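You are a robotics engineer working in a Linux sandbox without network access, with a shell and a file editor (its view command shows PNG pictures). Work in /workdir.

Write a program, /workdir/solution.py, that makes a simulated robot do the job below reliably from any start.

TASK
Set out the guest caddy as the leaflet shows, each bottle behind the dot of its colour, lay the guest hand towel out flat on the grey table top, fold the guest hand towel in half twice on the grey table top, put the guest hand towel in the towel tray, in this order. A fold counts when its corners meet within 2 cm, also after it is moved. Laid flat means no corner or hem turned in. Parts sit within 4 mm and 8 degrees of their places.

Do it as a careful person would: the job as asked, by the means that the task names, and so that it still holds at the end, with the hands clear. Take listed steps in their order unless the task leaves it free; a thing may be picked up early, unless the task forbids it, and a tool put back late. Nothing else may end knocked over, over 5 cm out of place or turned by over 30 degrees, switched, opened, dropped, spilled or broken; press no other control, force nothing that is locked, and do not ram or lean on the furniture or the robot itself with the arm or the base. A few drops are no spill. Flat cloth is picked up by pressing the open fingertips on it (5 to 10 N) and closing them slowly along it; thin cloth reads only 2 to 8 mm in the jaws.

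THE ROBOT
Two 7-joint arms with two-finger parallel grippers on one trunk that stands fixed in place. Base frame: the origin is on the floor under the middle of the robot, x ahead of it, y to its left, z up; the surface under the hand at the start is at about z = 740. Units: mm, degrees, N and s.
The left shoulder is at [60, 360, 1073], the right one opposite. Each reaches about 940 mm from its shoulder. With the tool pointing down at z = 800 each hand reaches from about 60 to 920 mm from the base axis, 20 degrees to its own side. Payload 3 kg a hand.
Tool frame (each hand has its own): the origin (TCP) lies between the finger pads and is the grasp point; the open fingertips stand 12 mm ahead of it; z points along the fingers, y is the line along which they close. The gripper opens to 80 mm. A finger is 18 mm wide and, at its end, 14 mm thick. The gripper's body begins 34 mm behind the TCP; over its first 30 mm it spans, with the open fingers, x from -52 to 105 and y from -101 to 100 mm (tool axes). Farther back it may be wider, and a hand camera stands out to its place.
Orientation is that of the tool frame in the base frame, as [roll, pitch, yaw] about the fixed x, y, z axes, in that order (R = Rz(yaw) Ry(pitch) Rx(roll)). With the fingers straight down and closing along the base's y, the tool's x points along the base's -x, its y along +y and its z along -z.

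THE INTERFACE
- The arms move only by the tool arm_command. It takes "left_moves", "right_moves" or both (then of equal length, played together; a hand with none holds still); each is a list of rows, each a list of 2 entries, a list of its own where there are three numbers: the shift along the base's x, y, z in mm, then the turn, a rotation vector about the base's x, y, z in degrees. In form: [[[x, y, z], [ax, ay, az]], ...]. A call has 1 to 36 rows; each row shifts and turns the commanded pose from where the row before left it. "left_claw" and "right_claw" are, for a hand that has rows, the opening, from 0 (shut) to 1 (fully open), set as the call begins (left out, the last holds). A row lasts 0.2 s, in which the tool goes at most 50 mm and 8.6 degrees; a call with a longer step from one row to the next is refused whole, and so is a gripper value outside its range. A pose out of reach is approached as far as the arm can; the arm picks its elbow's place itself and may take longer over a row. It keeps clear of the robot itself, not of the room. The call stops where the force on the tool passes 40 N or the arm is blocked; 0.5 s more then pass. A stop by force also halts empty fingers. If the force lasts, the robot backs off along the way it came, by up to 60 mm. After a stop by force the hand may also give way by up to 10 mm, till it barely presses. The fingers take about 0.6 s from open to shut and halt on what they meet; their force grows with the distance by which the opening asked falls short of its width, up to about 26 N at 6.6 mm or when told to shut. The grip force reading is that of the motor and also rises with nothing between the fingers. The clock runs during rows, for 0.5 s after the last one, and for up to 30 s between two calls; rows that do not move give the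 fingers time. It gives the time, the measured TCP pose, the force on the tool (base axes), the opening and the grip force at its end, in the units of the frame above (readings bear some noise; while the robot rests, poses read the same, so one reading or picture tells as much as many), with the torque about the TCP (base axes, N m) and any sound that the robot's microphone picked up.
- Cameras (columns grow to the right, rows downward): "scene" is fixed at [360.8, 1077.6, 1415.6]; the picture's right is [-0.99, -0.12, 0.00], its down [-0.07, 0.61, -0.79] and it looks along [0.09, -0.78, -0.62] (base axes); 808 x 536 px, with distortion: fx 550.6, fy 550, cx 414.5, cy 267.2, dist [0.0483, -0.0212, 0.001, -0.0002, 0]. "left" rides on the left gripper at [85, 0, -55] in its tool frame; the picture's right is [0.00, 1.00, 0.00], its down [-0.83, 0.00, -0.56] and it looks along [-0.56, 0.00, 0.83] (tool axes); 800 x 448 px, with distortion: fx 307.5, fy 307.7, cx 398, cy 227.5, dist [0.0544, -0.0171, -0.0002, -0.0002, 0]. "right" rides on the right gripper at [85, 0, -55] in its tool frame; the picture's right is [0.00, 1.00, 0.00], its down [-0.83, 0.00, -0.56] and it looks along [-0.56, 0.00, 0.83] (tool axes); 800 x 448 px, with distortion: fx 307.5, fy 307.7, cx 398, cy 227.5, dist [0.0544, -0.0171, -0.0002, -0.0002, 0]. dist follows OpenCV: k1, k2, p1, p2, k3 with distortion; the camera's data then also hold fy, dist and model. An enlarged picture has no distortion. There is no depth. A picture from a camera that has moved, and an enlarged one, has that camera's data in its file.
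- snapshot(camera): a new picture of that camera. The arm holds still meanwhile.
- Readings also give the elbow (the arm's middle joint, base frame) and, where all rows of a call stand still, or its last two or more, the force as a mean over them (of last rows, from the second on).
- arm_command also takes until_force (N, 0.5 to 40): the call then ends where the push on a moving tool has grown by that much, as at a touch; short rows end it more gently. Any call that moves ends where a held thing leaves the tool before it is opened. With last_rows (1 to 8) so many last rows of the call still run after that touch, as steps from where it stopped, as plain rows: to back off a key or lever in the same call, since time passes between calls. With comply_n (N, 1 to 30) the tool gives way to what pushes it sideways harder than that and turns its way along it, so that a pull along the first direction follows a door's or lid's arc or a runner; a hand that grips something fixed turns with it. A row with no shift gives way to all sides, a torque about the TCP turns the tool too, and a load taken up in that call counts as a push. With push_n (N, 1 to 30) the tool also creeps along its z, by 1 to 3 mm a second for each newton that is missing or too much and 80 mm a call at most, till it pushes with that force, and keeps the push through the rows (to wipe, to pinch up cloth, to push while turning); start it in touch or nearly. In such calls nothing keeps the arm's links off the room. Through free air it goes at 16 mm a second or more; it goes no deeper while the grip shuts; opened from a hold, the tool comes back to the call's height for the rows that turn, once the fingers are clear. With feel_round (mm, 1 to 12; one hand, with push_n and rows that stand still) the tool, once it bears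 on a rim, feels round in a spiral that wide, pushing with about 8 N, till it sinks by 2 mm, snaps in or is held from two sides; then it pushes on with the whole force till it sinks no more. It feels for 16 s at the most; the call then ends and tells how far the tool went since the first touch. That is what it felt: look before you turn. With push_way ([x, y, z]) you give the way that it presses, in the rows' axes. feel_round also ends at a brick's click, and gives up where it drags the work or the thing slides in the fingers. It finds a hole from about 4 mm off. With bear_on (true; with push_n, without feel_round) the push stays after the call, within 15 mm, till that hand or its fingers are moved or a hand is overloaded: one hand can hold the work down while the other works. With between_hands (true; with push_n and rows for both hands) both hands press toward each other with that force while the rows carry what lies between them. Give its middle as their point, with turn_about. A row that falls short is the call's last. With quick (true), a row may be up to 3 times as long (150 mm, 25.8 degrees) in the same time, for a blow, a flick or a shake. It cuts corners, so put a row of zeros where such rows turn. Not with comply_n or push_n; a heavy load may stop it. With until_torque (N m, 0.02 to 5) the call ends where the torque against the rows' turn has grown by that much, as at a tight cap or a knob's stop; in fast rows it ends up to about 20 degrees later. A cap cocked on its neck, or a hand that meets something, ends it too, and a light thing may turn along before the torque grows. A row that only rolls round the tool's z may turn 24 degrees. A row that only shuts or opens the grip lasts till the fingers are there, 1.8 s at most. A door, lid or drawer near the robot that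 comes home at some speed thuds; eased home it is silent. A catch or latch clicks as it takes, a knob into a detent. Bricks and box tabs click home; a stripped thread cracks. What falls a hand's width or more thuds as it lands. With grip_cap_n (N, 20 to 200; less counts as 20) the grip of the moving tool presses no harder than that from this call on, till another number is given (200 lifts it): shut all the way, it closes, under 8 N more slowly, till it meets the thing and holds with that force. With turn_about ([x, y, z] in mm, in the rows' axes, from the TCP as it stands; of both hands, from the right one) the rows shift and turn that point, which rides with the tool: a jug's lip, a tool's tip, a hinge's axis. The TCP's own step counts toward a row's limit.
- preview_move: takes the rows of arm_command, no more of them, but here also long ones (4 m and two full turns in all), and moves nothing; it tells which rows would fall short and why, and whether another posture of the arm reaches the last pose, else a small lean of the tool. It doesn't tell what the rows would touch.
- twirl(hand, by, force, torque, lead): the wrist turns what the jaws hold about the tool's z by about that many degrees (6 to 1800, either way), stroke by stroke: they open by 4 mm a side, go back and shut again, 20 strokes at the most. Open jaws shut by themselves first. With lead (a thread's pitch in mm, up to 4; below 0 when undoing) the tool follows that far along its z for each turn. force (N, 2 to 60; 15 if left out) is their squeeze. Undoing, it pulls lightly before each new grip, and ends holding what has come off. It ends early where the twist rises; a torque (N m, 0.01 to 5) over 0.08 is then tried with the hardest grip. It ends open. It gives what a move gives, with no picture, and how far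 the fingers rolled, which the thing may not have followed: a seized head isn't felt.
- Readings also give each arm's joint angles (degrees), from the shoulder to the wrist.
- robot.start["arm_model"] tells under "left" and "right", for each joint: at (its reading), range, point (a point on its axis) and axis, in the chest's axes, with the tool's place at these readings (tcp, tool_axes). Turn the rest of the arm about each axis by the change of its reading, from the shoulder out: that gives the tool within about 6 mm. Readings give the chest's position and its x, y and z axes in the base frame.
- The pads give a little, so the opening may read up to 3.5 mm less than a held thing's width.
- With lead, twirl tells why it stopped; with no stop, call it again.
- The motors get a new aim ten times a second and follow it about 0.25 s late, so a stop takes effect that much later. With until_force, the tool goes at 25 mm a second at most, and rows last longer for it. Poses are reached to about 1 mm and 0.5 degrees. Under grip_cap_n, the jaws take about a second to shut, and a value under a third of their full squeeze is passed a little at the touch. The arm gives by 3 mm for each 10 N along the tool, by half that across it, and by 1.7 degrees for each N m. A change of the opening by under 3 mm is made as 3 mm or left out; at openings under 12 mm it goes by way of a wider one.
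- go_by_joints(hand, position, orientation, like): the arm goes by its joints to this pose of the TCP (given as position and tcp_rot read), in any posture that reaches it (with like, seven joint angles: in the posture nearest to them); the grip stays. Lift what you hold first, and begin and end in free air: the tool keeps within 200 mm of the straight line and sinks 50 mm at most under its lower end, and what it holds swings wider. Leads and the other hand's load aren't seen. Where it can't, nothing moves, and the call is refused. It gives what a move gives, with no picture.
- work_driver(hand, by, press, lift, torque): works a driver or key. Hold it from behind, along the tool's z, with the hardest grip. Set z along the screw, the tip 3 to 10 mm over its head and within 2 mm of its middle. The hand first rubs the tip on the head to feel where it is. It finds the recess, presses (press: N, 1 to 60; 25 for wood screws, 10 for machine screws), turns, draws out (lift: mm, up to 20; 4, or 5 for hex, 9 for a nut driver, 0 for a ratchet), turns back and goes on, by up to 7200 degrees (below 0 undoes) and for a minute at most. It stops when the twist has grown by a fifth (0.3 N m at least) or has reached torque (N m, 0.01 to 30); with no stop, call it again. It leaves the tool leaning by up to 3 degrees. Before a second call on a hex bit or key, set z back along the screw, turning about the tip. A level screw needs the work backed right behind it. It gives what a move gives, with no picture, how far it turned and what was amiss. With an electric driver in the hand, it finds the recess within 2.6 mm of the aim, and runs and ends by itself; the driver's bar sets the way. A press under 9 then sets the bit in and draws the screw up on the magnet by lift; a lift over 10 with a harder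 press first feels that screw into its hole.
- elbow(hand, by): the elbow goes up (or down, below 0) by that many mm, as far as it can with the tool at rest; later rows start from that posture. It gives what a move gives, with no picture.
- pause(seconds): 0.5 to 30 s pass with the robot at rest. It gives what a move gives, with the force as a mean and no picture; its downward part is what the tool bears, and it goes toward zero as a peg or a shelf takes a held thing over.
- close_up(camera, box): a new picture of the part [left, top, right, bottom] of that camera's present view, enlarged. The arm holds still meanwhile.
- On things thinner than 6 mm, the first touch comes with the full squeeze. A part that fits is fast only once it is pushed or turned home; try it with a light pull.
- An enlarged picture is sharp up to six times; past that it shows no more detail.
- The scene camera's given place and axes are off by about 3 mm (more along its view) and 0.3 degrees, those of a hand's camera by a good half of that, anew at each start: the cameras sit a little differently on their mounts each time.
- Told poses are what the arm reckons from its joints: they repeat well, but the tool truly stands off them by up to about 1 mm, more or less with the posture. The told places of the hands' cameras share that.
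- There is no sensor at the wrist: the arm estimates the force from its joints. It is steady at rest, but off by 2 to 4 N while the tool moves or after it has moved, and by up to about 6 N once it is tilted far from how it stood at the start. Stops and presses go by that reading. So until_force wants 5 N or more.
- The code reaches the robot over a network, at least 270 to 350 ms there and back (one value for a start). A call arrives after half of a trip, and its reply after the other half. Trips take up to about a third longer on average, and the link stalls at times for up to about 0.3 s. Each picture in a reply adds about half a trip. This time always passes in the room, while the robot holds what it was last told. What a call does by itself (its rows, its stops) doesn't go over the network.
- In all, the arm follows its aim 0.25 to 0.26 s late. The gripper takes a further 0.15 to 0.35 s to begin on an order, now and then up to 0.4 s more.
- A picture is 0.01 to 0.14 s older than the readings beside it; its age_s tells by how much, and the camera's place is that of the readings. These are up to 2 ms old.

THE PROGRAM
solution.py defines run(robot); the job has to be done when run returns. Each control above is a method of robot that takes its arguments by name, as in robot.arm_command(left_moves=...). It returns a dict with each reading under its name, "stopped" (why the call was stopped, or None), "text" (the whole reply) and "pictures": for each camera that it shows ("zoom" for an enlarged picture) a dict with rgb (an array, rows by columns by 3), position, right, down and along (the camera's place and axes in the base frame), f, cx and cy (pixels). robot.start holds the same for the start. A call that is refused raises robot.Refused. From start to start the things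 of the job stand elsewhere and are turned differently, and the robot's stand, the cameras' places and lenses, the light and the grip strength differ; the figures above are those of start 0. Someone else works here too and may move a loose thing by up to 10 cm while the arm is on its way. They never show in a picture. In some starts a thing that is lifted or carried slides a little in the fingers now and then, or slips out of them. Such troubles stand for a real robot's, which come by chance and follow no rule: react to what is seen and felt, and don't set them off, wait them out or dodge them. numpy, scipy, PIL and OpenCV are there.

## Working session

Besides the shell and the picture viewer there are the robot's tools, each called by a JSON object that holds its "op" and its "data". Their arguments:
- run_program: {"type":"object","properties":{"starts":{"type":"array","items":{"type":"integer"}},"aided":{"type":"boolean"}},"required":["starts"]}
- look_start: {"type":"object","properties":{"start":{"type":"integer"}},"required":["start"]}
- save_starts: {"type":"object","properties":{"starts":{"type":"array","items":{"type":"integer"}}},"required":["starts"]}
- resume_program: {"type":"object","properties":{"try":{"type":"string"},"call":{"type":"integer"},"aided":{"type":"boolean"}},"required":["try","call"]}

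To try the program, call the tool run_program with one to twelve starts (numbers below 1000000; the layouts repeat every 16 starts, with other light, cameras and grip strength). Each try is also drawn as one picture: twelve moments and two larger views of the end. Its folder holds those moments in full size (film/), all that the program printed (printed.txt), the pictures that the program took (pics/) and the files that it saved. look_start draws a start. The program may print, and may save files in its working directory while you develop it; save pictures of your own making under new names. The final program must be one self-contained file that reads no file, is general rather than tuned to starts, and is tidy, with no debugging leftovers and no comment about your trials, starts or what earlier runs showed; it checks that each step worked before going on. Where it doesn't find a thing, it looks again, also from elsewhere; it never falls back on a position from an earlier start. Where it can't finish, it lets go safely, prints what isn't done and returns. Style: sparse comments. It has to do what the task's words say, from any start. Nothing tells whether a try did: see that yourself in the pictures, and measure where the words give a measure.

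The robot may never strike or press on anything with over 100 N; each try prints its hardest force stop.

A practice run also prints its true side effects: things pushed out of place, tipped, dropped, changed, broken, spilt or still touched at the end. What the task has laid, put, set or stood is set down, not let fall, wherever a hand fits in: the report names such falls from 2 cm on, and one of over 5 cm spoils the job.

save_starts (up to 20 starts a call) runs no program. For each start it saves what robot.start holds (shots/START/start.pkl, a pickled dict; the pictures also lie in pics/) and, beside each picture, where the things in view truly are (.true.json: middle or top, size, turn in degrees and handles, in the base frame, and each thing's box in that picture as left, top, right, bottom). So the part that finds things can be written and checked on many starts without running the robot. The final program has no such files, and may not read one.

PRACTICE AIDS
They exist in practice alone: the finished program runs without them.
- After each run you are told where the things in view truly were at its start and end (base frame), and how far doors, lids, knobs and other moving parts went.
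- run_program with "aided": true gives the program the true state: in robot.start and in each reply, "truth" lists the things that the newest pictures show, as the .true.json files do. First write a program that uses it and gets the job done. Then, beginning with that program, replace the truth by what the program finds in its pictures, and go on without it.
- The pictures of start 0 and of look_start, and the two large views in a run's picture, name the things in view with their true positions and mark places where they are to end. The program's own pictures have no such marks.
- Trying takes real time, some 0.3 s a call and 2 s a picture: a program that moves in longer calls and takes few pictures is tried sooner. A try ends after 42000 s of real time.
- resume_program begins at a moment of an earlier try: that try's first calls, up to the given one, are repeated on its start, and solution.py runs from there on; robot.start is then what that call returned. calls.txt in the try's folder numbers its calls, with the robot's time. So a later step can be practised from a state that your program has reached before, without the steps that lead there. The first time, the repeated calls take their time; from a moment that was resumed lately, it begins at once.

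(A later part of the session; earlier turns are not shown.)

{"op": "run_program", "data": {"starts": [16,17,18,19,21,23,24,26,28,29,30,31], "aided": true}}

```text
start 16: the program ran to its end; ended at 419 s after 206 calls; force stops 0; side effects: none; picture: runs/017_start16/film.png
truly, at the start (base frame, mm): guest shampoo bottle middle [392.0, -57.0, 786.0], turned -105.0 degrees; guest conditioner bottle middle [401.0, -124.0, 786.0], turned -81.0 degrees; guest lotion bottle middle [530.0, 4.0, 786.0], turned 49.0 degrees; guest beaker middle [419.0, -332.0, 783.0], turned 76.0 degrees; guest soap dish middle [416.0, -207.0, 748.0], turned -90.0 degrees; guest soap middle [389.0, 15.0, 751.0], turned -128.0 degrees; guest toothbrush middle [327.0, -206.0, 761.0], turned -6.0 degrees; guest hand towel middle [465.0, 258.0, 761.0], its own corners [[486.0, 194.0, 743.0], [562.0, 260.0, 743.0], [552.0, 345.0, 743.0], [307.0, 329.0, 744.0]], 29% lying open; grey table top top [638.0, 200.0, 740.0], turned -90.0 degrees; towel tray top [495.0, 592.0, 746.0], turned -86.0 degrees; guest caddy middle [592.0, -160.0, 757.0], turned -90.0 degrees; caddy leaflet middle [829.0, -127.0, 873.0], turned -99.0 degrees; towel tray middle [495.0, 592.0, 757.0], turned -86.0 degrees; toothbrush rest middle [331.0, -182.0, 749.0], turned -96.0 degrees
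truly, at the end (base frame, mm): guest shampoo bottle middle [629.0, -62.0, 794.0], turned -105.0 degrees; guest conditioner bottle middle [629.0, -106.0, 794.0], turned -80.0 degrees; guest lotion bottle middle [630.0, -150.0, 794.0], turned 49.0 degrees; guest beaker middle [341.0, -359.0, 783.0], turned 77.0 degrees; guest soap dish middle [556.0, -94.0, 756.0], turned -91.0 degrees; guest soap middle [556.0, -91.0, 764.0], turned 89.0 degrees; guest toothbrush middle [326.0, -206.0, 761.0], turned -6.0 degrees; guest hand towel middle [465.0, 258.0, 761.0], its own corners [[486.0, 194.0, 743.0], [562.0, 260.0, 743.0], [552.0, 345.0, 743.0], [307.0, 329.0, 744.0]], 29% lying open; grey table top top [638.0, 200.0, 740.0], turned -90.0 degrees; towel tray top [495.0, 592.0, 746.0], turned -86.0 degrees; guest caddy middle [592.0, -160.0, 757.0], turned -90.0 degrees; caddy leaflet middle [829.0, -127.0, 873.0], turned -99.0 degrees; toothbrush rest middle [331.0, -182.0, 749.0], turned -96.0 degrees; towel tray middle [495.0, 592.0, 757.0], turned -86.0 degrees

start 17: the program ran to its end; ended at 404 s after 235 calls; force stops 0; side effects: none; picture: runs/017_start17/film.png
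truly, at the start (base frame, mm): guest shampoo bottle middle [536.0, -304.0, 786.0], turned -77.0 degrees; guest conditioner bottle middle [527.0, -399.0, 786.0], turned -119.0 degrees; guest lotion bottle middle [709.0, -120.0, 786.0], turned 60.0 degrees; guest beaker middle [669.0, -528.0, 783.0], turned -93.0 degrees; guest soap dish middle [504.0, -160.0, 748.0], turned -106.0 degrees; guest soap middle [586.0, -470.0, 751.0], turned -98.0 degrees; guest toothbrush middle [471.0, -354.0, 761.0], turned 4.0 degrees; guest hand towel middle [665.0, 56.0, 762.0], its own corners [[708.0, -6.0, 743.0], [769.0, 61.0, 743.0], [714.0, 187.0, 743.0], [489.0, 79.0, 751.0]], 32% lying open; grey table top top [738.0, 0.0, 740.0], turned -90.0 degrees; towel tray top [702.0, 367.0, 746.0], turned -100.0 degrees; towel tray middle [702.0, 367.0, 757.0], turned -100.0 degrees; toothbrush rest middle [470.0, -330.0, 749.0], turned -86.0 degrees; guest caddy middle [692.0, -360.0, 757.0], turned -90.0 degrees; caddy leaflet middle [922.0, -384.0, 873.0], turned -86.0 degrees
truly, at the end (base frame, mm): guest shampoo bottle middle [728.0, -262.0, 794.0], turned -77.0 degrees; guest conditioner bottle middle [729.0, -307.0, 794.0], turned -119.0 degrees; guest lotion bottle middle [729.0, -350.0, 794.0], turned 60.0 degrees; guest beaker middle [722.0, -407.0, 791.0], turned -92.0 degrees; guest soap dish middle [656.0, -293.0, 756.0], turned -90.0 degrees; guest soap middle [655.0, -294.0, 764.0], turned -90.0 degrees; guest toothbrush middle [733.0, -452.0, 832.0], turned -85.0 degrees; guest hand towel middle [665.0, 56.0, 762.0], its own corners [[708.0, -6.0, 743.0], [769.0, 61.0, 743.0], [714.0, 187.0, 743.0], [489.0, 79.0, 751.0]], 32% lying open; grey table top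 top [738.0, 0.0, 740.0], turned -90.0 degrees; towel tray top [702.0, 367.0, 746.0], turned -100.0 degrees; guest caddy middle [692.0, -360.0, 757.0], turned -90.0 degrees; caddy leaflet middle [922.0, -384.0, 873.0], turned -86.0 degrees; toothbrush rest middle [470.0, -330.0, 749.0], turned -87.0 degrees

start 18: the program ran to its end; ended at 391 s after 220 calls; force stops 0; side effects: none; picture: runs/017_start18/film.png
truly, at the start (base frame, mm): guest shampoo bottle middle [456.0, -272.0, 786.0], turned -75.0 degrees; guest conditioner bottle middle [504.0, -356.0, 786.0], turned -73.0 degrees; guest lotion bottle middle [627.0, -190.0, 786.0], turned 150.0 degrees; guest beaker middle [405.0, -535.0, 783.0], turned -145.0 degrees; guest soap dish middle [499.0, -126.0, 748.0], turned 168.0 degrees; guest soap middle [523.0, -475.0, 751.0], turned 98.0 degrees; guest toothbrush middle [399.0, -397.0, 761.0], turned 2.0 degrees; guest hand towel middle [534.0, -11.0, 763.0], its own corners [[572.0, -74.0, 743.0], [634.0, 3.0, 743.0], [595.0, 107.0, 743.0], [361.0, 25.0, 748.0]], 31% lying open; grey table top top [688.0, 0.0, 740.0], turned -90.0 degrees; towel tray top [577.0, 376.0, 746.0], turned -85.0 degrees; guest caddy middle [642.0, -360.0, 757.0], turned -90.0 degrees; toothbrush rest middle [400.0, -373.0, 749.0], turned -88.0 degrees; caddy leaflet middle [857.0, -412.0, 873.0], turned -87.0 degrees; towel tray middle [577.0, 376.0, 757.0], turned -85.0 degrees
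truly, at the end (base frame, mm): guest shampoo bottle middle [678.0, -262.0, 794.0], turned -75.0 degrees; guest conditioner bottle middle [678.0, -306.0, 794.0], turned -74.0 degrees; guest lotion bottle middle [678.0, -349.0, 794.0], turned 150.0 degrees; guest beaker middle [671.0, -408.0, 791.0], turned -145.0 degrees; guest soap dish middle [605.0, -294.0, 756.0], turned 90.0 degrees; guest soap middle [605.0, -295.0, 764.0], turned 91.0 degrees; guest toothbrush middle [679.0, -461.0, 832.0], turned -89.0 degrees; guest hand towel middle [534.0, -11.0, 762.0], its own corners [[572.0, -74.0, 743.0], [634.0, 3.0, 743.0], [595.0, 107.0, 743.0], [361.0, 25.0, 748.0]], 31% lying open; grey table top top [688.0, 0.0, 740.0], turned -90.0 degrees; guest caddy middle [642.0, -360.0, 757.0], turned -90.0 degrees; caddy leaflet middle [857.0, -412.0, 873.0], turned -87.0 degrees; toothbrush rest middle [401.0, -373.0, 749.0], turned -90.0 degrees

start 19: the program ran to its end; ended at 757 s after 362 calls; force stops 0; side effects: none; picture: runs/017_start19/film.png
truly, at the start (base frame, mm): guest shampoo bottle middle [403.0, -168.0, 786.0], turned -92.0 degrees; guest conditioner bottle middle [491.0, -309.0, 786.0], turned -75.0 degrees; guest lotion bottle middle [489.0, -104.0, 786.0], turned 80.0 degrees; guest beaker middle [482.0, -374.0, 783.0], turned 179.0 degrees; guest soap dish middle [374.0, -439.0, 748.0], turned 0.0 degrees; guest soap middle [457.0, -239.0, 751.0], turned -39.0 degrees; guest toothbrush middle [331.0, -274.0, 761.0], turned -35.0 degrees; guest hand towel middle [467.0, 102.0, 761.0], its own corners [[466.0, 32.0, 743.0], [560.0, 66.0, 743.0], [583.0, 159.0, 743.0], [339.0, 221.0, 748.0]], 30% lying open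; grey table top top [638.0, 100.0, 740.0], turned -90.0 degrees; towel tray top [487.0, 505.0, 746.0], turned -81.0 degrees; guest caddy middle [592.0, -260.0, 757.0], turned -90.0 degrees; caddy leaflet middle [802.0, -172.0, 873.0], turned -92.0 degrees; toothbrush rest middle [346.0, -255.0, 749.0], turned -125.0 degrees; towel tray middle [487.0, 505.0, 757.0], turned -81.0 degrees
truly, at the end (base frame, mm): guest shampoo bottle middle [628.0, -162.0, 794.0], turned -91.0 degrees; guest conditioner bottle middle [542.0, -295.0, 763.0], turned -90.0 degrees; guest lotion bottle middle [630.0, -250.0, 794.0], turned 80.0 degrees; guest beaker middle [622.0, -307.0, 791.0], turned 180.0 degrees; guest soap dish middle [556.0, -193.0, 756.0], turned 90.0 degrees; guest soap middle [557.0, -193.0, 764.0], turned -90.0 degrees; guest toothbrush middle [508.0, -518.0, 749.0], turned -30.0 degrees; guest hand towel middle [467.0, 102.0, 761.0], its own corners [[466.0, 32.0, 743.0], [560.0, 66.0, 743.0], [583.0, 159.0, 743.0], [339.0, 221.0, 748.0]], 30% lying open; grey table top top [638.0, 100.0, 740.0], turned -90.0 degrees; towel tray top [487.0, 505.0, 746.0], turned -81.0 degrees; guest caddy middle [592.0, -260.0, 757.0], turned -90.0 degrees; caddy leaflet middle [802.0, -172.0, 873.0], turned -92.0 degrees; toothbrush rest middle [344.0, -254.0, 749.0], turned -125.0 degrees; towel tray middle [487.0, 505.0, 757.0], turned -81.0 degrees

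start 21: the program ran to its end; ended at 591 s after 344 calls; force stops 0; side effects: none; picture: runs/017_start21/film.png
truly, at the start (base frame, mm): guest shampoo bottle middle [492.0, -516.0, 786.0], turned -79.0 degrees; guest conditioner bottle middle [552.0, -568.0, 786.0], turned -55.0 degrees; guest lotion bottle middle [561.0, -480.0, 786.0], turned -120.0 degrees; guest beaker middle [618.0, -748.0, 783.0], turned 58.0 degrees; guest soap dish middle [461.0, -425.0, 748.0], turned -48.0 degrees; guest soap middle [629.0, -357.0, 751.0], turned -159.0 degrees; guest toothbrush middle [439.0, -574.0, 761.0], turned 0.0 degrees; guest hand towel middle [586.0, -165.0, 762.0], its own corners [[618.0, -229.0, 743.0], [684.0, -155.0, 743.0], [655.0, -57.0, 743.0], [412.0, -122.0, 750.0]], 31% lying open; grey table top top [738.0, -200.0, 740.0], turned -90.0 degrees; towel tray top [592.0, 119.0, 746.0], turned -115.0 degrees; toothbrush rest middle [440.0, -550.0, 749.0], turned -90.0 degrees; towel tray middle [592.0, 119.0, 757.0], turned -115.0 degrees; guest caddy middle [692.0, -560.0, 757.0], turned -90.0 degrees
truly, at the end (base frame, mm): guest shampoo bottle middle [728.0, -462.0, 794.0], turned -79.0 degrees; guest conditioner bottle middle [728.0, -505.0, 794.0], turned -54.0 degrees; guest lotion bottle middle [729.0, -549.0, 794.0], turned -119.0 degrees; guest beaker middle [722.0, -607.0, 791.0], turned 58.0 degrees; guest soap dish middle [656.0, -494.0, 756.0], turned -90.0 degrees; guest soap middle [655.0, -494.0, 764.0], turned -91.0 degrees; guest toothbrush middle [728.0, -659.0, 832.0], turned -86.0 degrees; guest hand towel middle [586.0, -165.0, 762.0], its own corners [[618.0, -229.0, 743.0], [684.0, -155.0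, 743.0], [655.0, -57.0, 743.0], [412.0, -122.0, 750.0]], 31% lying open; grey table top top [738.0, -200.0, 740.0], turned -90.0 degrees; towel tray top [592.0, 119.0, 746.0], turned -115.0 degrees; guest caddy middle [692.0, -560.0, 757.0], turned -90.0 degrees; caddy leaflet middle [879.0, -625.0, 873.0], turned -90.0 degrees; toothbrush rest middle [440.0, -550.0, 749.0], turned -90.0 degrees

start 23: the program ran to its end; ended at 363 s after 193 calls; force stops 0; side effects: none; picture: runs/017_start23/film.png
truly, at the start (base frame, mm): guest shampoo bottle middle [517.0, -238.0, 786.0], turned -74.0 degrees; guest conditioner bottle middle [457.0, -206.0, 786.0], turned -107.0 degrees; guest lotion bottle middle [632.0, -84.0, 786.0], turned -81.0 degrees; guest beaker middle [518.0, -423.0, 783.0], turned -135.0 degrees; guest soap dish middle [443.0, -84.0, 748.0], turned -19.0 degrees; guest soap middle [459.0, -317.0, 751.0], turned -97.0 degrees; guest toothbrush middle [390.0, -254.0, 761.0], turned 3.0 degrees; guest hand towel middle [560.0, 168.0, 761.0], its own corners [[583.0, 101.0, 743.0], [658.0, 165.0, 743.0], [643.0, 267.0, 743.0], [400.0, 240.0, 750.0]], 31% lying open; grey table top top [688.0, 100.0, 740.0], turned -90.0 degrees; towel tray top [634.0, 421.0, 746.0], turned -79.0 degrees; guest caddy middle [642.0, -260.0, 757.0], turned -90.0 degrees; caddy leaflet middle [878.0, -207.0, 873.0], turned -90.0 degrees; toothbrush rest middle [390.0, -230.0, 749.0], turned -87.0 degrees; towel tray middle [634.0, 421.0, 757.0], turned -79.0 degrees
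truly, at the end (base frame, mm): guest shampoo bottle middle [679.0, -162.0, 794.0], turned -74.0 degrees; guest conditioner bottle middle [679.0, -206.0, 794.0], turned -106.0 degrees; guest lotion bottle middle [679.0, -250.0, 794.0], turned -81.0 degrees; guest beaker middle [672.0, -307.0, 791.0], turned -134.0 degrees; guest soap dish middle [606.0, -194.0, 756.0], turned -90.0 degrees; guest soap middle [607.0, -196.0, 764.0], turned -90.0 degrees; guest toothbrush middle [390.0, -254.0, 761.0], turned 3.0 degrees; guest hand towel middle [560.0, 168.0, 761.0], its own corners [[583.0, 101.0, 743.0], [658.0, 165.0, 743.0], [643.0, 267.0, 743.0], [400.0, 240.0, 750.0]], 31% lying open; grey table top top [688.0, 100.0, 740.0], turned -90.0 degrees; towel tray top [634.0, 421.0, 746.0], turned -79.0 degrees; guest caddy middle [642.0, -260.0, 757.0], turned -90.0 degrees; caddy leaflet middle [878.0, -207.0, 873.0], turned -90.0 degrees; toothbrush rest middle [390.0, -230.0, 749.0], turned -87.0 degrees

start 24: the program ran to its end; ended at 409 s after 223 calls; force stops 0; side effects: none; picture: runs/017_start24/film.png
truly, at the start (base frame, mm): guest shampoo bottle middle [458.0, -277.0, 786.0], turned -167.0 degrees; guest conditioner bottle middle [514.0, -324.0, 786.0], turned -109.0 degrees; guest lotion bottle middle [515.0, -236.0, 786.0], turned -18.0 degrees; guest beaker middle [502.0, -511.0, 783.0], turned -84.0 degrees; guest soap dish middle [501.0, -132.0, 748.0], turned 102.0 degrees; guest soap middle [500.0, -423.0, 751.0], turned -83.0 degrees; guest toothbrush middle [395.0, -379.0, 761.0], turned 1.0 degrees; guest hand towel middle [535.0, 144.0, 766.0], its own corners [[567.0, 83.0, 743.0], [632.0, 150.0,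 743.0], [606.0, 247.0, 773.0], [369.0, 194.0, 744.0]], 28% lying open; grey table top top [688.0, 50.0, 740.0], turned -90.0 degrees; towel tray top [646.0, 365.0, 746.0], turned -64.0 degrees; toothbrush rest middle [396.0, -355.0, 749.0], turned -89.0 degrees; towel tray middle [646.0, 365.0, 757.0], turned -64.0 degrees; guest caddy middle [642.0, -310.0, 757.0], turned -90.0 degrees; caddy leaflet middle [851.0, -211.0, 873.0], turned -88.0 degrees
truly, at the end (base frame, mm): guest shampoo bottle middle [680.0, -212.0, 794.0], turned -167.0 degrees; guest conditioner bottle middle [678.0, -255.0, 794.0], turned -105.0 degrees; guest lotion bottle middle [678.0, -300.0, 794.0], turned -15.0 degrees; guest beaker middle [672.0, -357.0, 791.0], turned -84.0 degrees; guest soap dish middle [605.0, -243.0, 756.0], turned 90.0 degrees; guest soap middle [606.0, -244.0, 764.0], turned -90.0 degrees; guest toothbrush middle [394.0, -379.0, 761.0], turned 1.0 degrees; guest hand towel middle [535.0, 144.0, 766.0], its own corners [[567.0, 83.0, 743.0], [632.0, 150.0, 743.0], [606.0, 247.0, 773.0], [369.0, 194.0, 744.0]], 28% lying open; grey table top top [688.0, 50.0, 740.0], turned -90.0 degrees; towel tray top [646.0, 365.0, 746.0], turned -64.0 degrees; guest caddy middle [642.0, -310.0, 757.0], turned -90.0 degrees; caddy leaflet middle [851.0, -211.0, 873.0], turned -88.0 degrees; toothbrush rest middle [396.0, -355.0, 749.0], turned -89.0 degrees

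start 26: the program ran to its end; ended at 306 s after 163 calls; force stops 0; side effects: none; picture: runs/017_start26/film.png
truly, at the start (base frame, mm): guest shampoo bottle middle [524.0, -312.0, 786.0], turned -56.0 degrees; guest conditioner bottle middle [574.0, -410.0, 786.0], turned -112.0 degrees; guest lotion bottle middle [462.0, -221.0, 786.0], turned 67.0 degrees; guest beaker middle [473.0, -513.0, 783.0], turned -128.0 degrees; guest soap dish middle [558.0, -151.0, 748.0], turned 177.0 degrees; guest soap middle [648.0, -562.0, 751.0], turned -40.0 degrees; guest toothbrush middle [443.0, -365.0, 761.0], turned -14.0 degrees; guest hand towel middle [576.0, -14.0, 762.0], its own corners [[592.0, -81.0, 743.0], [677.0, -26.0, 743.0], [666.0, 76.0, 743.0], [423.0, 66.0, 747.0]], 29% lying open; grey table top top [738.0, 0.0, 740.0], turned -90.0 degrees; towel tray top [710.0, 374.0, 746.0], turned -68.0 degrees; toothbrush rest middle [450.0, -343.0, 749.0], turned -104.0 degrees; guest caddy middle [692.0, -360.0, 757.0], turned -90.0 degrees; towel tray middle [710.0, 374.0, 757.0], turned -68.0 degrees; caddy leaflet middle [965.0, -327.0, 873.0], turned -90.0 degrees
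truly, at the end (base frame, mm): guest shampoo bottle middle [519.0, -294.0, 755.0], turned -87.0 degrees; guest conditioner bottle middle [646.0, -367.0, 794.0], turned -105.0 degrees; guest lotion bottle middle [729.0, -350.0, 794.0], turned 67.0 degrees; guest beaker middle [722.0, -407.0, 791.0], turned -127.0 degrees; guest soap dish middle [558.0, -151.0, 748.0], turned 177.0 degrees; guest soap middle [648.0, -562.0, 751.0], turned -40.0 degrees; guest toothbrush middle [441.0, -366.0, 761.0], turned -9.0 degrees; guest hand towel middle [576.0, -14.0, 762.0], its own corners [[592.0, -81.0, 743.0], [677.0, -26.0, 743.0], [666.0, 76.0, 743.0], [423.0, 66.0, 747.0]], 29% lying open; grey table top top [738.0, 0.0, 740.0], turned -90.0 degrees; towel tray top [710.0, 374.0, 746.0], turned -68.0 degrees; guest caddy middle [692.0, -360.0, 757.0], turned -90.0 degrees; toothbrush rest middle [445.0, -342.0, 749.0], turned -99.0 degrees; caddy leaflet middle [965.0, -327.0, 873.0], turned -90.0 degrees

start 28: the program ran to its end; ended at 402 s after 215 calls; force stops 0; side effects: none; picture: runs/017_start28/film.png
truly, at the start (base frame, mm): guest shampoo bottle middle [420.0, -263.0, 786.0], turned 42.0 degrees; guest conditioner bottle middle [478.0, -254.0, 786.0], turned -104.0 degrees; guest lotion bottle middle [578.0, -95.0, 786.0], turned -59.0 degrees; guest beaker middle [452.0, -367.0, 783.0], turned 167.0 degrees; guest soap dish middle [427.0, -493.0, 748.0], turned 138.0 degrees; guest soap middle [363.0, -28.0, 751.0], turned 154.0 degrees; guest toothbrush middle [329.0, -253.0, 761.0], turned -23.0 degrees; guest hand towel middle [524.0, 149.0, 762.0], its own corners [[556.0, 87.0, 743.0], [619.0, 161.0, 743.0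], [591.0, 258.0, 743.0], [350.0, 191.0, 750.0]], 31% lying open; grey table top top [638.0, 100.0, 740.0], turned -90.0 degrees; towel tray top [583.0, 475.0, 746.0], turned -76.0 degrees; guest caddy middle [592.0, -260.0, 757.0], turned -90.0 degrees; caddy leaflet middle [795.0, -218.0, 873.0], turned -83.0 degrees; toothbrush rest middle [339.0, -232.0, 749.0], turned -113.0 degrees; towel tray middle [583.0, 475.0, 757.0], turned -76.0 degrees
truly, at the end (base frame, mm): guest shampoo bottle middle [628.0, -162.0, 794.0], turned 42.0 degrees; guest conditioner bottle middle [628.0, -205.0, 794.0], turned -105.0 degrees; guest lotion bottle middle [628.0, -249.0, 794.0], turned -59.0 degrees; guest beaker middle [622.0, -307.0, 791.0], turned 168.0 degrees; guest soap dish middle [555.0, -193.0, 756.0], turned 90.0 degrees; guest soap middle [555.0, -195.0, 764.0], turned 90.0 degrees; guest toothbrush middle [328.0, -253.0, 761.0], turned -23.0 degrees; guest hand towel middle [524.0, 149.0, 762.0], its own corners [[556.0, 87.0, 743.0], [619.0, 161.0, 743.0], [591.0, 258.0, 743.0], [350.0, 191.0, 750.0]], 31% lying open; grey table top top [638.0, 100.0, 740.0], turned -90.0 degrees; towel tray top [583.0, 475.0, 746.0], turned -76.0 degrees; guest caddy middle [592.0, -260.0, 757.0], turned -90.0 degrees; caddy leaflet middle [795.0, -218.0, 873.0], turned -83.0 degrees; toothbrush rest middle [339.0, -232.0, 749.0], turned -113.0 degrees

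start 29: the program ran to its end; ended at 424 s after 243 calls; force stops 1, the hardest at 40 N; side effects: none; picture: runs/017_start29/film.png
truly, at the start (base frame, mm): guest shampoo bottle middle [350.0, -200.0, 786.0], turned -107.0 degrees; guest conditioner bottle middle [384.0, -343.0, 786.0], turned 98.0 degrees; guest lotion bottle middle [425.0, -22.0, 786.0], turned -17.0 degrees; guest beaker middle [564.0, -435.0, 783.0], turned 168.0 degrees; guest soap dish middle [242.0, -96.0, 748.0], turned -101.0 degrees; guest soap middle [296.0, -398.0, 751.0], turned -89.0 degrees; guest toothbrush middle [235.0, -243.0, 761.0], turned 5.0 degrees; guest hand towel middle [417.0, 142.0, 761.0], its own corners [[420.0, 74.0, 743.0], [514.0, 119.0, 743.0], [526.0, 203.0, 743.0], [281.0, 246.0, 749.0]], 31% lying open; grey table top top [538.0, 100.0, 740.0], turned -90.0 degrees; towel tray top [393.0, 394.0, 746.0], turned -75.0 degrees; towel tray middle [393.0, 394.0, 757.0], turned -75.0 degrees; caddy leaflet middle [745.0, -130.0, 873.0], turned -85.0 degrees; guest caddy middle [492.0, -260.0, 757.0], turned -90.0 degrees; toothbrush rest middle [235.0, -219.0, 749.0], turned -85.0 degrees
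truly, at the end (base frame, mm): guest shampoo bottle middle [528.0, -163.0, 794.0], turned -106.0 degrees; guest conditioner bottle middle [529.0, -206.0, 794.0], turned 68.0 degrees; guest lotion bottle middle [529.0, -250.0, 794.0], turned -16.0 degrees; guest beaker middle [523.0, -307.0, 791.0], turned 169.0 degrees; guest soap dish middle [455.0, -195.0, 756.0], turned -90.0 degrees; guest soap middle [456.0, -194.0, 764.0], turned 90.0 degrees; guest toothbrush middle [529.0, -359.0, 832.0], turned -90.0 degrees; guest hand towel middle [417.0, 142.0, 761.0], its own corners [[420.0, 74.0, 743.0], [514.0, 119.0, 743.0], [526.0, 203.0, 743.0], [281.0, 246.0, 749.0]], 31% lying open; grey table top top [538.0, 100.0, 740.0], turned -90.0 degrees; towel tray top [393.0, 394.0, 746.0], turned -75.0 degrees; guest caddy middle [492.0, -260.0, 757.0], turned -90.0 degrees; caddy leaflet middle [745.0, -130.0, 873.0], turned -85.0 degrees; toothbrush rest middle [235.0, -219.0, 749.0], turned -85.0 degrees; towel tray middle [393.0, 394.0, 757.0], turned -75.0 degrees

start 30: the program ran to its end; ended at 363 s after 184 calls; force stops 0; side effects: none; picture: runs/017_start30/film.png
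truly, at the start (base frame, mm): guest shampoo bottle middle [348.0, -100.0, 786.0], turned -17.0 degrees; guest conditioner bottle middle [383.0, -300.0, 786.0], turned -146.0 degrees; guest lotion bottle middle [438.0, -33.0, 786.0], turned 175.0 degrees; guest beaker middle [305.0, -399.0, 783.0], turned -75.0 degrees; guest soap dish middle [352.0, -14.0, 748.0], turned -147.0 degrees; guest soap middle [342.0, -167.0, 751.0], turned 94.0 degrees; guest toothbrush middle [287.0, -214.0, 761.0], turned 0.0 degrees; guest hand towel middle [445.0, 213.0, 761.0], its own corners [[448.0, 145.0, 743.0], [541.0, 188.0, 743.0], [555.0, 268.0, 743.0], [309.0, 320.0, 748.0]], 30% lying open; grey table top top [588.0, 150.0, 740.0], turned -90.0 degrees; towel tray top [449.0, 557.0, 746.0], turned -61.0 degrees; caddy leaflet middle [765.0, -162.0, 873.0], turned -89.0 degrees; guest caddy middle [542.0, -210.0, 757.0], turned -90.0 degrees; towel tray middle [449.0, 557.0, 757.0], turned -61.0 degrees; toothbrush rest middle [288.0, -190.0, 749.0], turned -90.0 degrees
truly, at the end (base frame, mm): guest shampoo bottle middle [578.0, -111.0, 794.0], turned -17.0 degrees; guest conditioner bottle middle [580.0, -155.0, 794.0], turned -177.0 degrees; guest lotion bottle middle [579.0, -200.0, 794.0], turned 175.0 degrees; guest beaker middle [575.0, -258.0, 791.0], turned -90.0 degrees; guest soap dish middle [506.0, -145.0, 756.0], turned 91.0 degrees; guest soap middle [505.0, -143.0, 764.0], turned -90.0 degrees; guest toothbrush middle [287.0, -214.0, 761.0], turned 0.0 degrees; guest hand towel middle [445.0, 213.0, 761.0], its own corners [[448.0, 145.0, 743.0], [541.0, 188.0, 743.0], [555.0, 268.0, 743.0], [309.0, 320.0, 748.0]], 30% lying open; grey table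 top top [588.0, 150.0, 740.0], turned -90.0 degrees; towel tray top [449.0, 557.0, 746.0], turned -61.0 degrees; guest caddy middle [542.0, -210.0, 757.0], turned -90.0 degrees; caddy leaflet middle [765.0, -162.0, 873.0], turned -89.0 degrees; toothbrush rest middle [288.0, -190.0, 749.0], turned -90.0 degrees; towel tray middle [449.0, 557.0, 757.0], turned -61.0 degrees

start 31: the program ran to its end; ended at 489 s after 264 calls; force stops 0; side effects: none; picture: runs/017_start31/film.png
truly, at the start (base frame, mm): guest shampoo bottle middle [452.0, -221.0, 786.0], turned -100.0 degrees; guest conditioner bottle middle [542.0, -414.0, 786.0], turned 167.0 degrees; guest lotion bottle middle [504.0, -252.0, 786.0], turned -80.0 degrees; guest beaker middle [584.0, -557.0, 783.0], turned -105.0 degrees; guest soap dish middle [418.0, -100.0, 748.0], turned -96.0 degrees; guest soap middle [491.0, -342.0, 751.0], turned 104.0 degrees; guest toothbrush middle [386.0, -341.0, 761.0], turned -22.0 degrees; guest hand towel middle [552.0, 33.0, 762.0], its own corners [[577.0, -32.0, 743.0], [651.0, 31.0, 743.0], [640.0, 127.0, 743.0], [397.0, 107.0, 745.0]], 28% lying open; grey table top top [688.0, 50.0, 740.0], turned -90.0 degrees; towel tray top [603.0, 386.0, 746.0], turned -61.0 degrees; towel tray middle [603.0, 386.0, 757.0], turned -61.0 degrees; guest caddy middle [642.0, -310.0, 757.0], turned -90.0 degrees; caddy leaflet middle [860.0, -284.0, 873.0], turned -100.0 degrees; toothbrush rest middle [396.0, -319.0, 749.0], turned -112.0 degrees
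truly, at the end (base frame, mm): guest shampoo bottle middle [678.0, -211.0, 794.0], turned -100.0 degrees; guest conditioner bottle middle [678.0, -256.0, 794.0], turned 167.0 degrees; guest lotion bottle middle [678.0, -300.0, 794.0], turned -78.0 degrees; guest beaker middle [673.0, -358.0, 791.0], turned -104.0 degrees; guest soap dish middle [605.0, -245.0, 756.0], turned -90.0 degrees; guest soap middle [605.0, -244.0, 764.0], turned 91.0 degrees; guest toothbrush middle [386.0, -341.0, 761.0], turned -22.0 degrees; guest hand towel middle [552.0, 33.0, 762.0], its own corners [[577.0, -32.0, 743.0], [651.0, 31.0, 743.0], [640.0, 127.0, 743.0], [397.0, 107.0, 745.0]], 28% lying open; grey table top top [688.0, 50.0, 740.0], turned -90.0 degrees; towel tray top [603.0, 386.0, 746.0], turned -61.0 degrees; guest caddy middle [642.0, -310.0, 757.0], turned -90.0 degrees; caddy leaflet middle [860.0, -284.0, 873.0], turned -100.0 degrees; toothbrush rest middle [396.0, -319.0, 749.0], turned -112.0 degrees
```

```bash
cd /workdir; f(){ grep -v "STOP.*changed by as much\|FINAL\| detect .*err\| lower -> \(-\?[0-3]\.\)" runs/017_start$1/log.txt | sed 's/  */ /g; s/\[ /[/g; s/ \]/]/g' | cut -c1-${2:-210}; }; grep -l CRASH runs/017*/log.txt; f 26 | head -50; echo; f 16 | grep -i "beaker\|brush\|PREV" | head -20
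```

```text
0 spot_caddy False [0.15, 0.17, 0.13] False
0 spot_caddy True [0.75, 0.41, 0.75] [-1.1 -0.2]
4 6.7 get_bearings -> . [0.15, 0.17, 0.13, 0.75, 0.41] F[690.4 -360.2 740.][0. 0. -0.1] F[871.5 -327.9 740.][0. 0. -0.2] F[708.5 369.9 740.][0. 0. 22.1] 387.94230546842465 cpu4
5 6.7 plan green bottle -> [Plan(0 right [523. -312. 804. -0. 0. 0.] [727. -262. 812. -0. 0. 0.]) True] 
7 refit green bottle True 0.68 err[-0.3 -0.2 0.]
13 31.2 pick green bottle -> True [0.68] gap 29.4 T[524.0, -312.0] z740.0 tilt0 yaw-56.0 
 STOP 15 35.0 stopped in row 7 (right hand): the held thing left the tool; the commanded pose is now the measured one
20 41.4 detect green bottle . -> None [0.35, 0.35, 0.3, 0.22, 0.33] None T[519.0, -294.0] z739.0 tilt90 yaw-87.0 
22 45.0 detect green bottle . -> None [0.2, 0.19, 0.2, 0.21, 0.2] None T[519.0, -294.0] z739.0 tilt90 yaw-87.0 
24 49.1 plan green bottle -> [None False] cpu4
27 56.3 plan yellow bottle -> [Plan(0 right [573. -410. 804. 0. 0. 0.] [727. -306. 812. 0. 0. 0.]) True] 
29 refit yellow bottle True 0.72 err[-0.7 -0.5 0.]
35 70.5 pick yellow bottle -> True [0.72] gap 29.2 T[574.0, -410.0] z740.0 tilt0 yaw-112.0 
38 75.1 gauge yellow bottle -> None [0.22, 0.21, 0.21, 0.2] from F[0. 0. 64.][-180. 0. -180.] gap 27.0 T[728.0, -304.0] z855.0 tilt5 yaw-105.0 
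40 80.8 lower -> 18.30 
40 80.8 set_down right [573.8 -410.3 803.6 0.3 -0.2 -0.3] -> None 
46 87.5 plan yellow bottle -> [Plan(0 right [572. -406. 804. -0. 0. 0.] [727. -306. 812. 0. 0. 0.]) True] 
48 refit yellow bottle True 0.69 err[-0.2 -0.1 0.]
54 101.9 pick yellow bottle -> True [0.69] gap 28.6 T[573.0, -406.0] z740.0 tilt0 yaw-105.0 
 STOP 56 105.7 stopped in row 8 (right hand): the held thing left the tool; the commanded pose is now the measured one
62 112.1 plan yellow bottle -> [Plan(0 right [648. -367. 804. -0. 0. 0.] [727. -306. 812. 0. 0. 0.]) True] 
64 refit yellow bottle False 0.36 None T[646.0, -367.0] z748.0 tilt0 yaw-105.0
64 115.9 pick yellow bottle -> False [0.36] gap 79.9 T[646.0, -367.0] z748.0 tilt0 yaw-105.0 
67 118.6 plan yellow bottle -> [Plan(0 right [648. -367. 804. -0. 0. 0.] [727. -306. 812. -0. 0. 0.]) True] 
69 refit yellow bottle False 0.32 None T[646.0, -367.0] z748.0 tilt0 yaw-105.0
69 122.5 pick yellow bottle -> False [0.32] gap 79.9 T[646.0, -367.0] z748.0 tilt0 yaw-105.0 
72 125.1 plan yellow bottle -> [Plan(0 right [648. -367. 804. 0. 0. 0.] [727. -306. 812. 0. 0. 0.]) True] 
74 refit yellow bottle False 0.31 None T[646.0, -367.0] z748.0 tilt0 yaw-105.0
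74 129.1 pick yellow bottle -> False [0.31] gap 79.9 T[646.0, -367.0] z748.0 tilt0 yaw-105.0 
77 131.8 plan yellow bottle -> [Plan(0 right [648. -367. 804. 0. 0. 0.] [727. -306. 812. 0. 0. 0.]) True] 
79 refit yellow bottle False 0.34 None T[646.0, -367.0] z748.0 tilt0 yaw-105.0
79 135.4 pick yellow bottle -> False [0.34] gap 79.9 T[646.0, -367.0] z748.0 tilt0 yaw-105.0 
82 138.1 plan pink bottle -> [Plan(0 right [461. -221. 804. 0. 0. 0.] [727. -350. 812. 0. 0. 0.]) True] 
84 refit pink bottle True 0.73 err[-0.4 -0. 0.]
90 152.8 pick pink bottle -> True [0.73] gap 29.2 T[462.0, -221.0] z740.0 tilt0 yaw67.0 
93 157.4 gauge pink bottle -> F[1. -0.4 64.2][-180. -0.7 -180.] [0.69] from F[-0. -0. 64.][-180. 0. -180.] gap 29.2 T[727.0, -351.0] z872.0 tilt0 yaw67.0 
98 163.6 gauge pink bottle -> F[1.1 -0.4 64.][-180. -0.7 -180.] [0.69] from F[1. -0.4 64.2][-180. -0.7 -180.] gap 29.2 T[728.0, -350.0] z789.0 tilt1 yaw67.0 
105 175.3 is_home pink bottle . -> True [0.65] T[729.0, -350.0] z748.0 tilt0 yaw67.0 seat[727.6 -350.6] caddy[691.1 -360.5] T[692.0, -360.0] z740.0 tilt0 yaw-90.0 
108 178.1 plan beaker -> [Plan(1 right [472. -514. 810. 45. 0. 0.] [721. -406. 818. 45. 0. 0.]) True] 
110 refit beaker True 0.69 err[1. -0.3 -0.5]
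113 189.0 pick beaker -> True [0.69] gap 51.3 T[473.0, -513.0] z740.0 tilt0 yaw-128.0 
116 193.4 gauge beaker -> F[1. -0.4 69.8][-180. 0.1 -180.] [0.58] from F[0. 0. 70.][-180. 0. -180.] gap 51.3 T[720.0, -407.0] z872.0 tilt0 yaw-127.0 
121 199.5 gauge beaker -> F[0.9 -0.5 68.9][-180. 0.1 -180.] [0.62] from F[1. -0.4 69.8][-180. 0.1 -180.] gap 51.3 T[722.0, -407.0] z788.0 tilt0 yaw-127.0 
121 spot_caddy True [0.48, 0.47, 0.21, 0.19] [0.3 -1.2]
127 209.7 is_home beaker . -> True [0.67] T[722.0, -407.0] z748.0 tilt0 yaw-127.0 seat[722.3 -407.2] caddy[692. -361.2] T[692.0, -360.0] z740.0 tilt0 yaw-90.0 
130 213.3 plan toothbrush -> [Plan(6 right [431. -432. 758. 82. 2. 15.] [728. -461. 899. 90. 0. -75.]) True] 
132 refit toothbrush False 0.34 None T[441.0, -366.0] z750.0 tilt90 yaw-9.0
132 218.6 pick toothbrush -> False [0.34] gap 79.9 T[441.0, -366.0] z750.0 tilt90 yaw-9.0 
135 223.6 plan toothbrush -> [Plan(6 right [431. -432. 758. 82. 2. 15.] [727. -461. 899. 90. -0. -75.]) True] 
137 refit toothbrush False 0.35 None T[441.0, -366.0] z750.0 tilt90 yaw-9.0

84 145.3 plan beaker -> [Plan(1 right [416. -332. 810. 45. 0. 0.] [619. -205. 818. 45. 0. 0.]) True] 
86 refit beaker True 0.69 err[-1.7 0.4 -0.5]
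93 164.4 pick beaker -> False [0.69] gap 80.0 T[419.0, -332.0] z740.0 tilt0 yaw76.0 
95 refit beaker False 0.12 None T[341.0, -359.0] z740.0 tilt0 yaw77.0
96 167.2 plan beaker -> [Plan(16 right [338. -359. 815. 150. -21. 12.] [619. -205. 823. 120. -12. 21.]) True] 
98 refit beaker False 0.72 None T[341.0, -359.0] z740.0 tilt0 yaw77.0
98 174.1 pick beaker -> False [0.72] gap 80.0 T[341.0, -359.0] z740.0 tilt0 yaw77.0 
101 179.8 plan beaker -> [Plan(16 right [338. -358. 815. 150. -21. 12.] [619. -205. 823. 120. -12. 21.]) True] 
103 refit beaker False 0.76 None T[341.0, -359.0] z740.0 tilt0 yaw77.0
103 186.7 pick beaker -> False [0.76] gap 80.0 T[341.0, -359.0] z740.0 tilt0 yaw77.0 
106 192.4 plan beaker -> [Plan(16 right [338. -359. 815. 150. -21. 12.] [619. -205. 823. 120. -12. 21.]) True] 
108 refit beaker False 0.71 None T[341.0, -359.0] z740.0 tilt0 yaw77.0
108 199.4 pick beaker -> False [0.71] gap 80.0 T[341.0, -359.0] z740.0 tilt0 yaw77.0 
111 205.1 plan beaker -> [Plan(16 right [338. -359. 815. 150. -21. 12.] [620. -205. 823. 120. -12. 21.]) True] 
113 refit beaker False 0.72 None T[341.0, -359.0] z740.0 tilt0 yaw77.0
113 211.6 pick beaker -> False [0.72] gap 80.0 T[341.0, -359.0] z740.0 tilt0 yaw77.0 
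116 217.4 plan beaker -> [Plan(16 right [338. -358. 815. 150. -21. 12.] [619. -205. 823. 120. -12. 21.]) True] 
118 refit beaker False 0.69 None T[341.0, -359.0] z740.0 tilt0 yaw77.0
118 223.8 pick beaker -> False [0.69] gap 80.0 T[341.0, -359.0] z740.0 tilt0 yaw77.0 
121 229.5 plan toothbrush -> [Plan(80 right [326. -183. 766. 84. -2. -15.] [540. -370. 755. 60. -8. -13.]) False] cpu3
```

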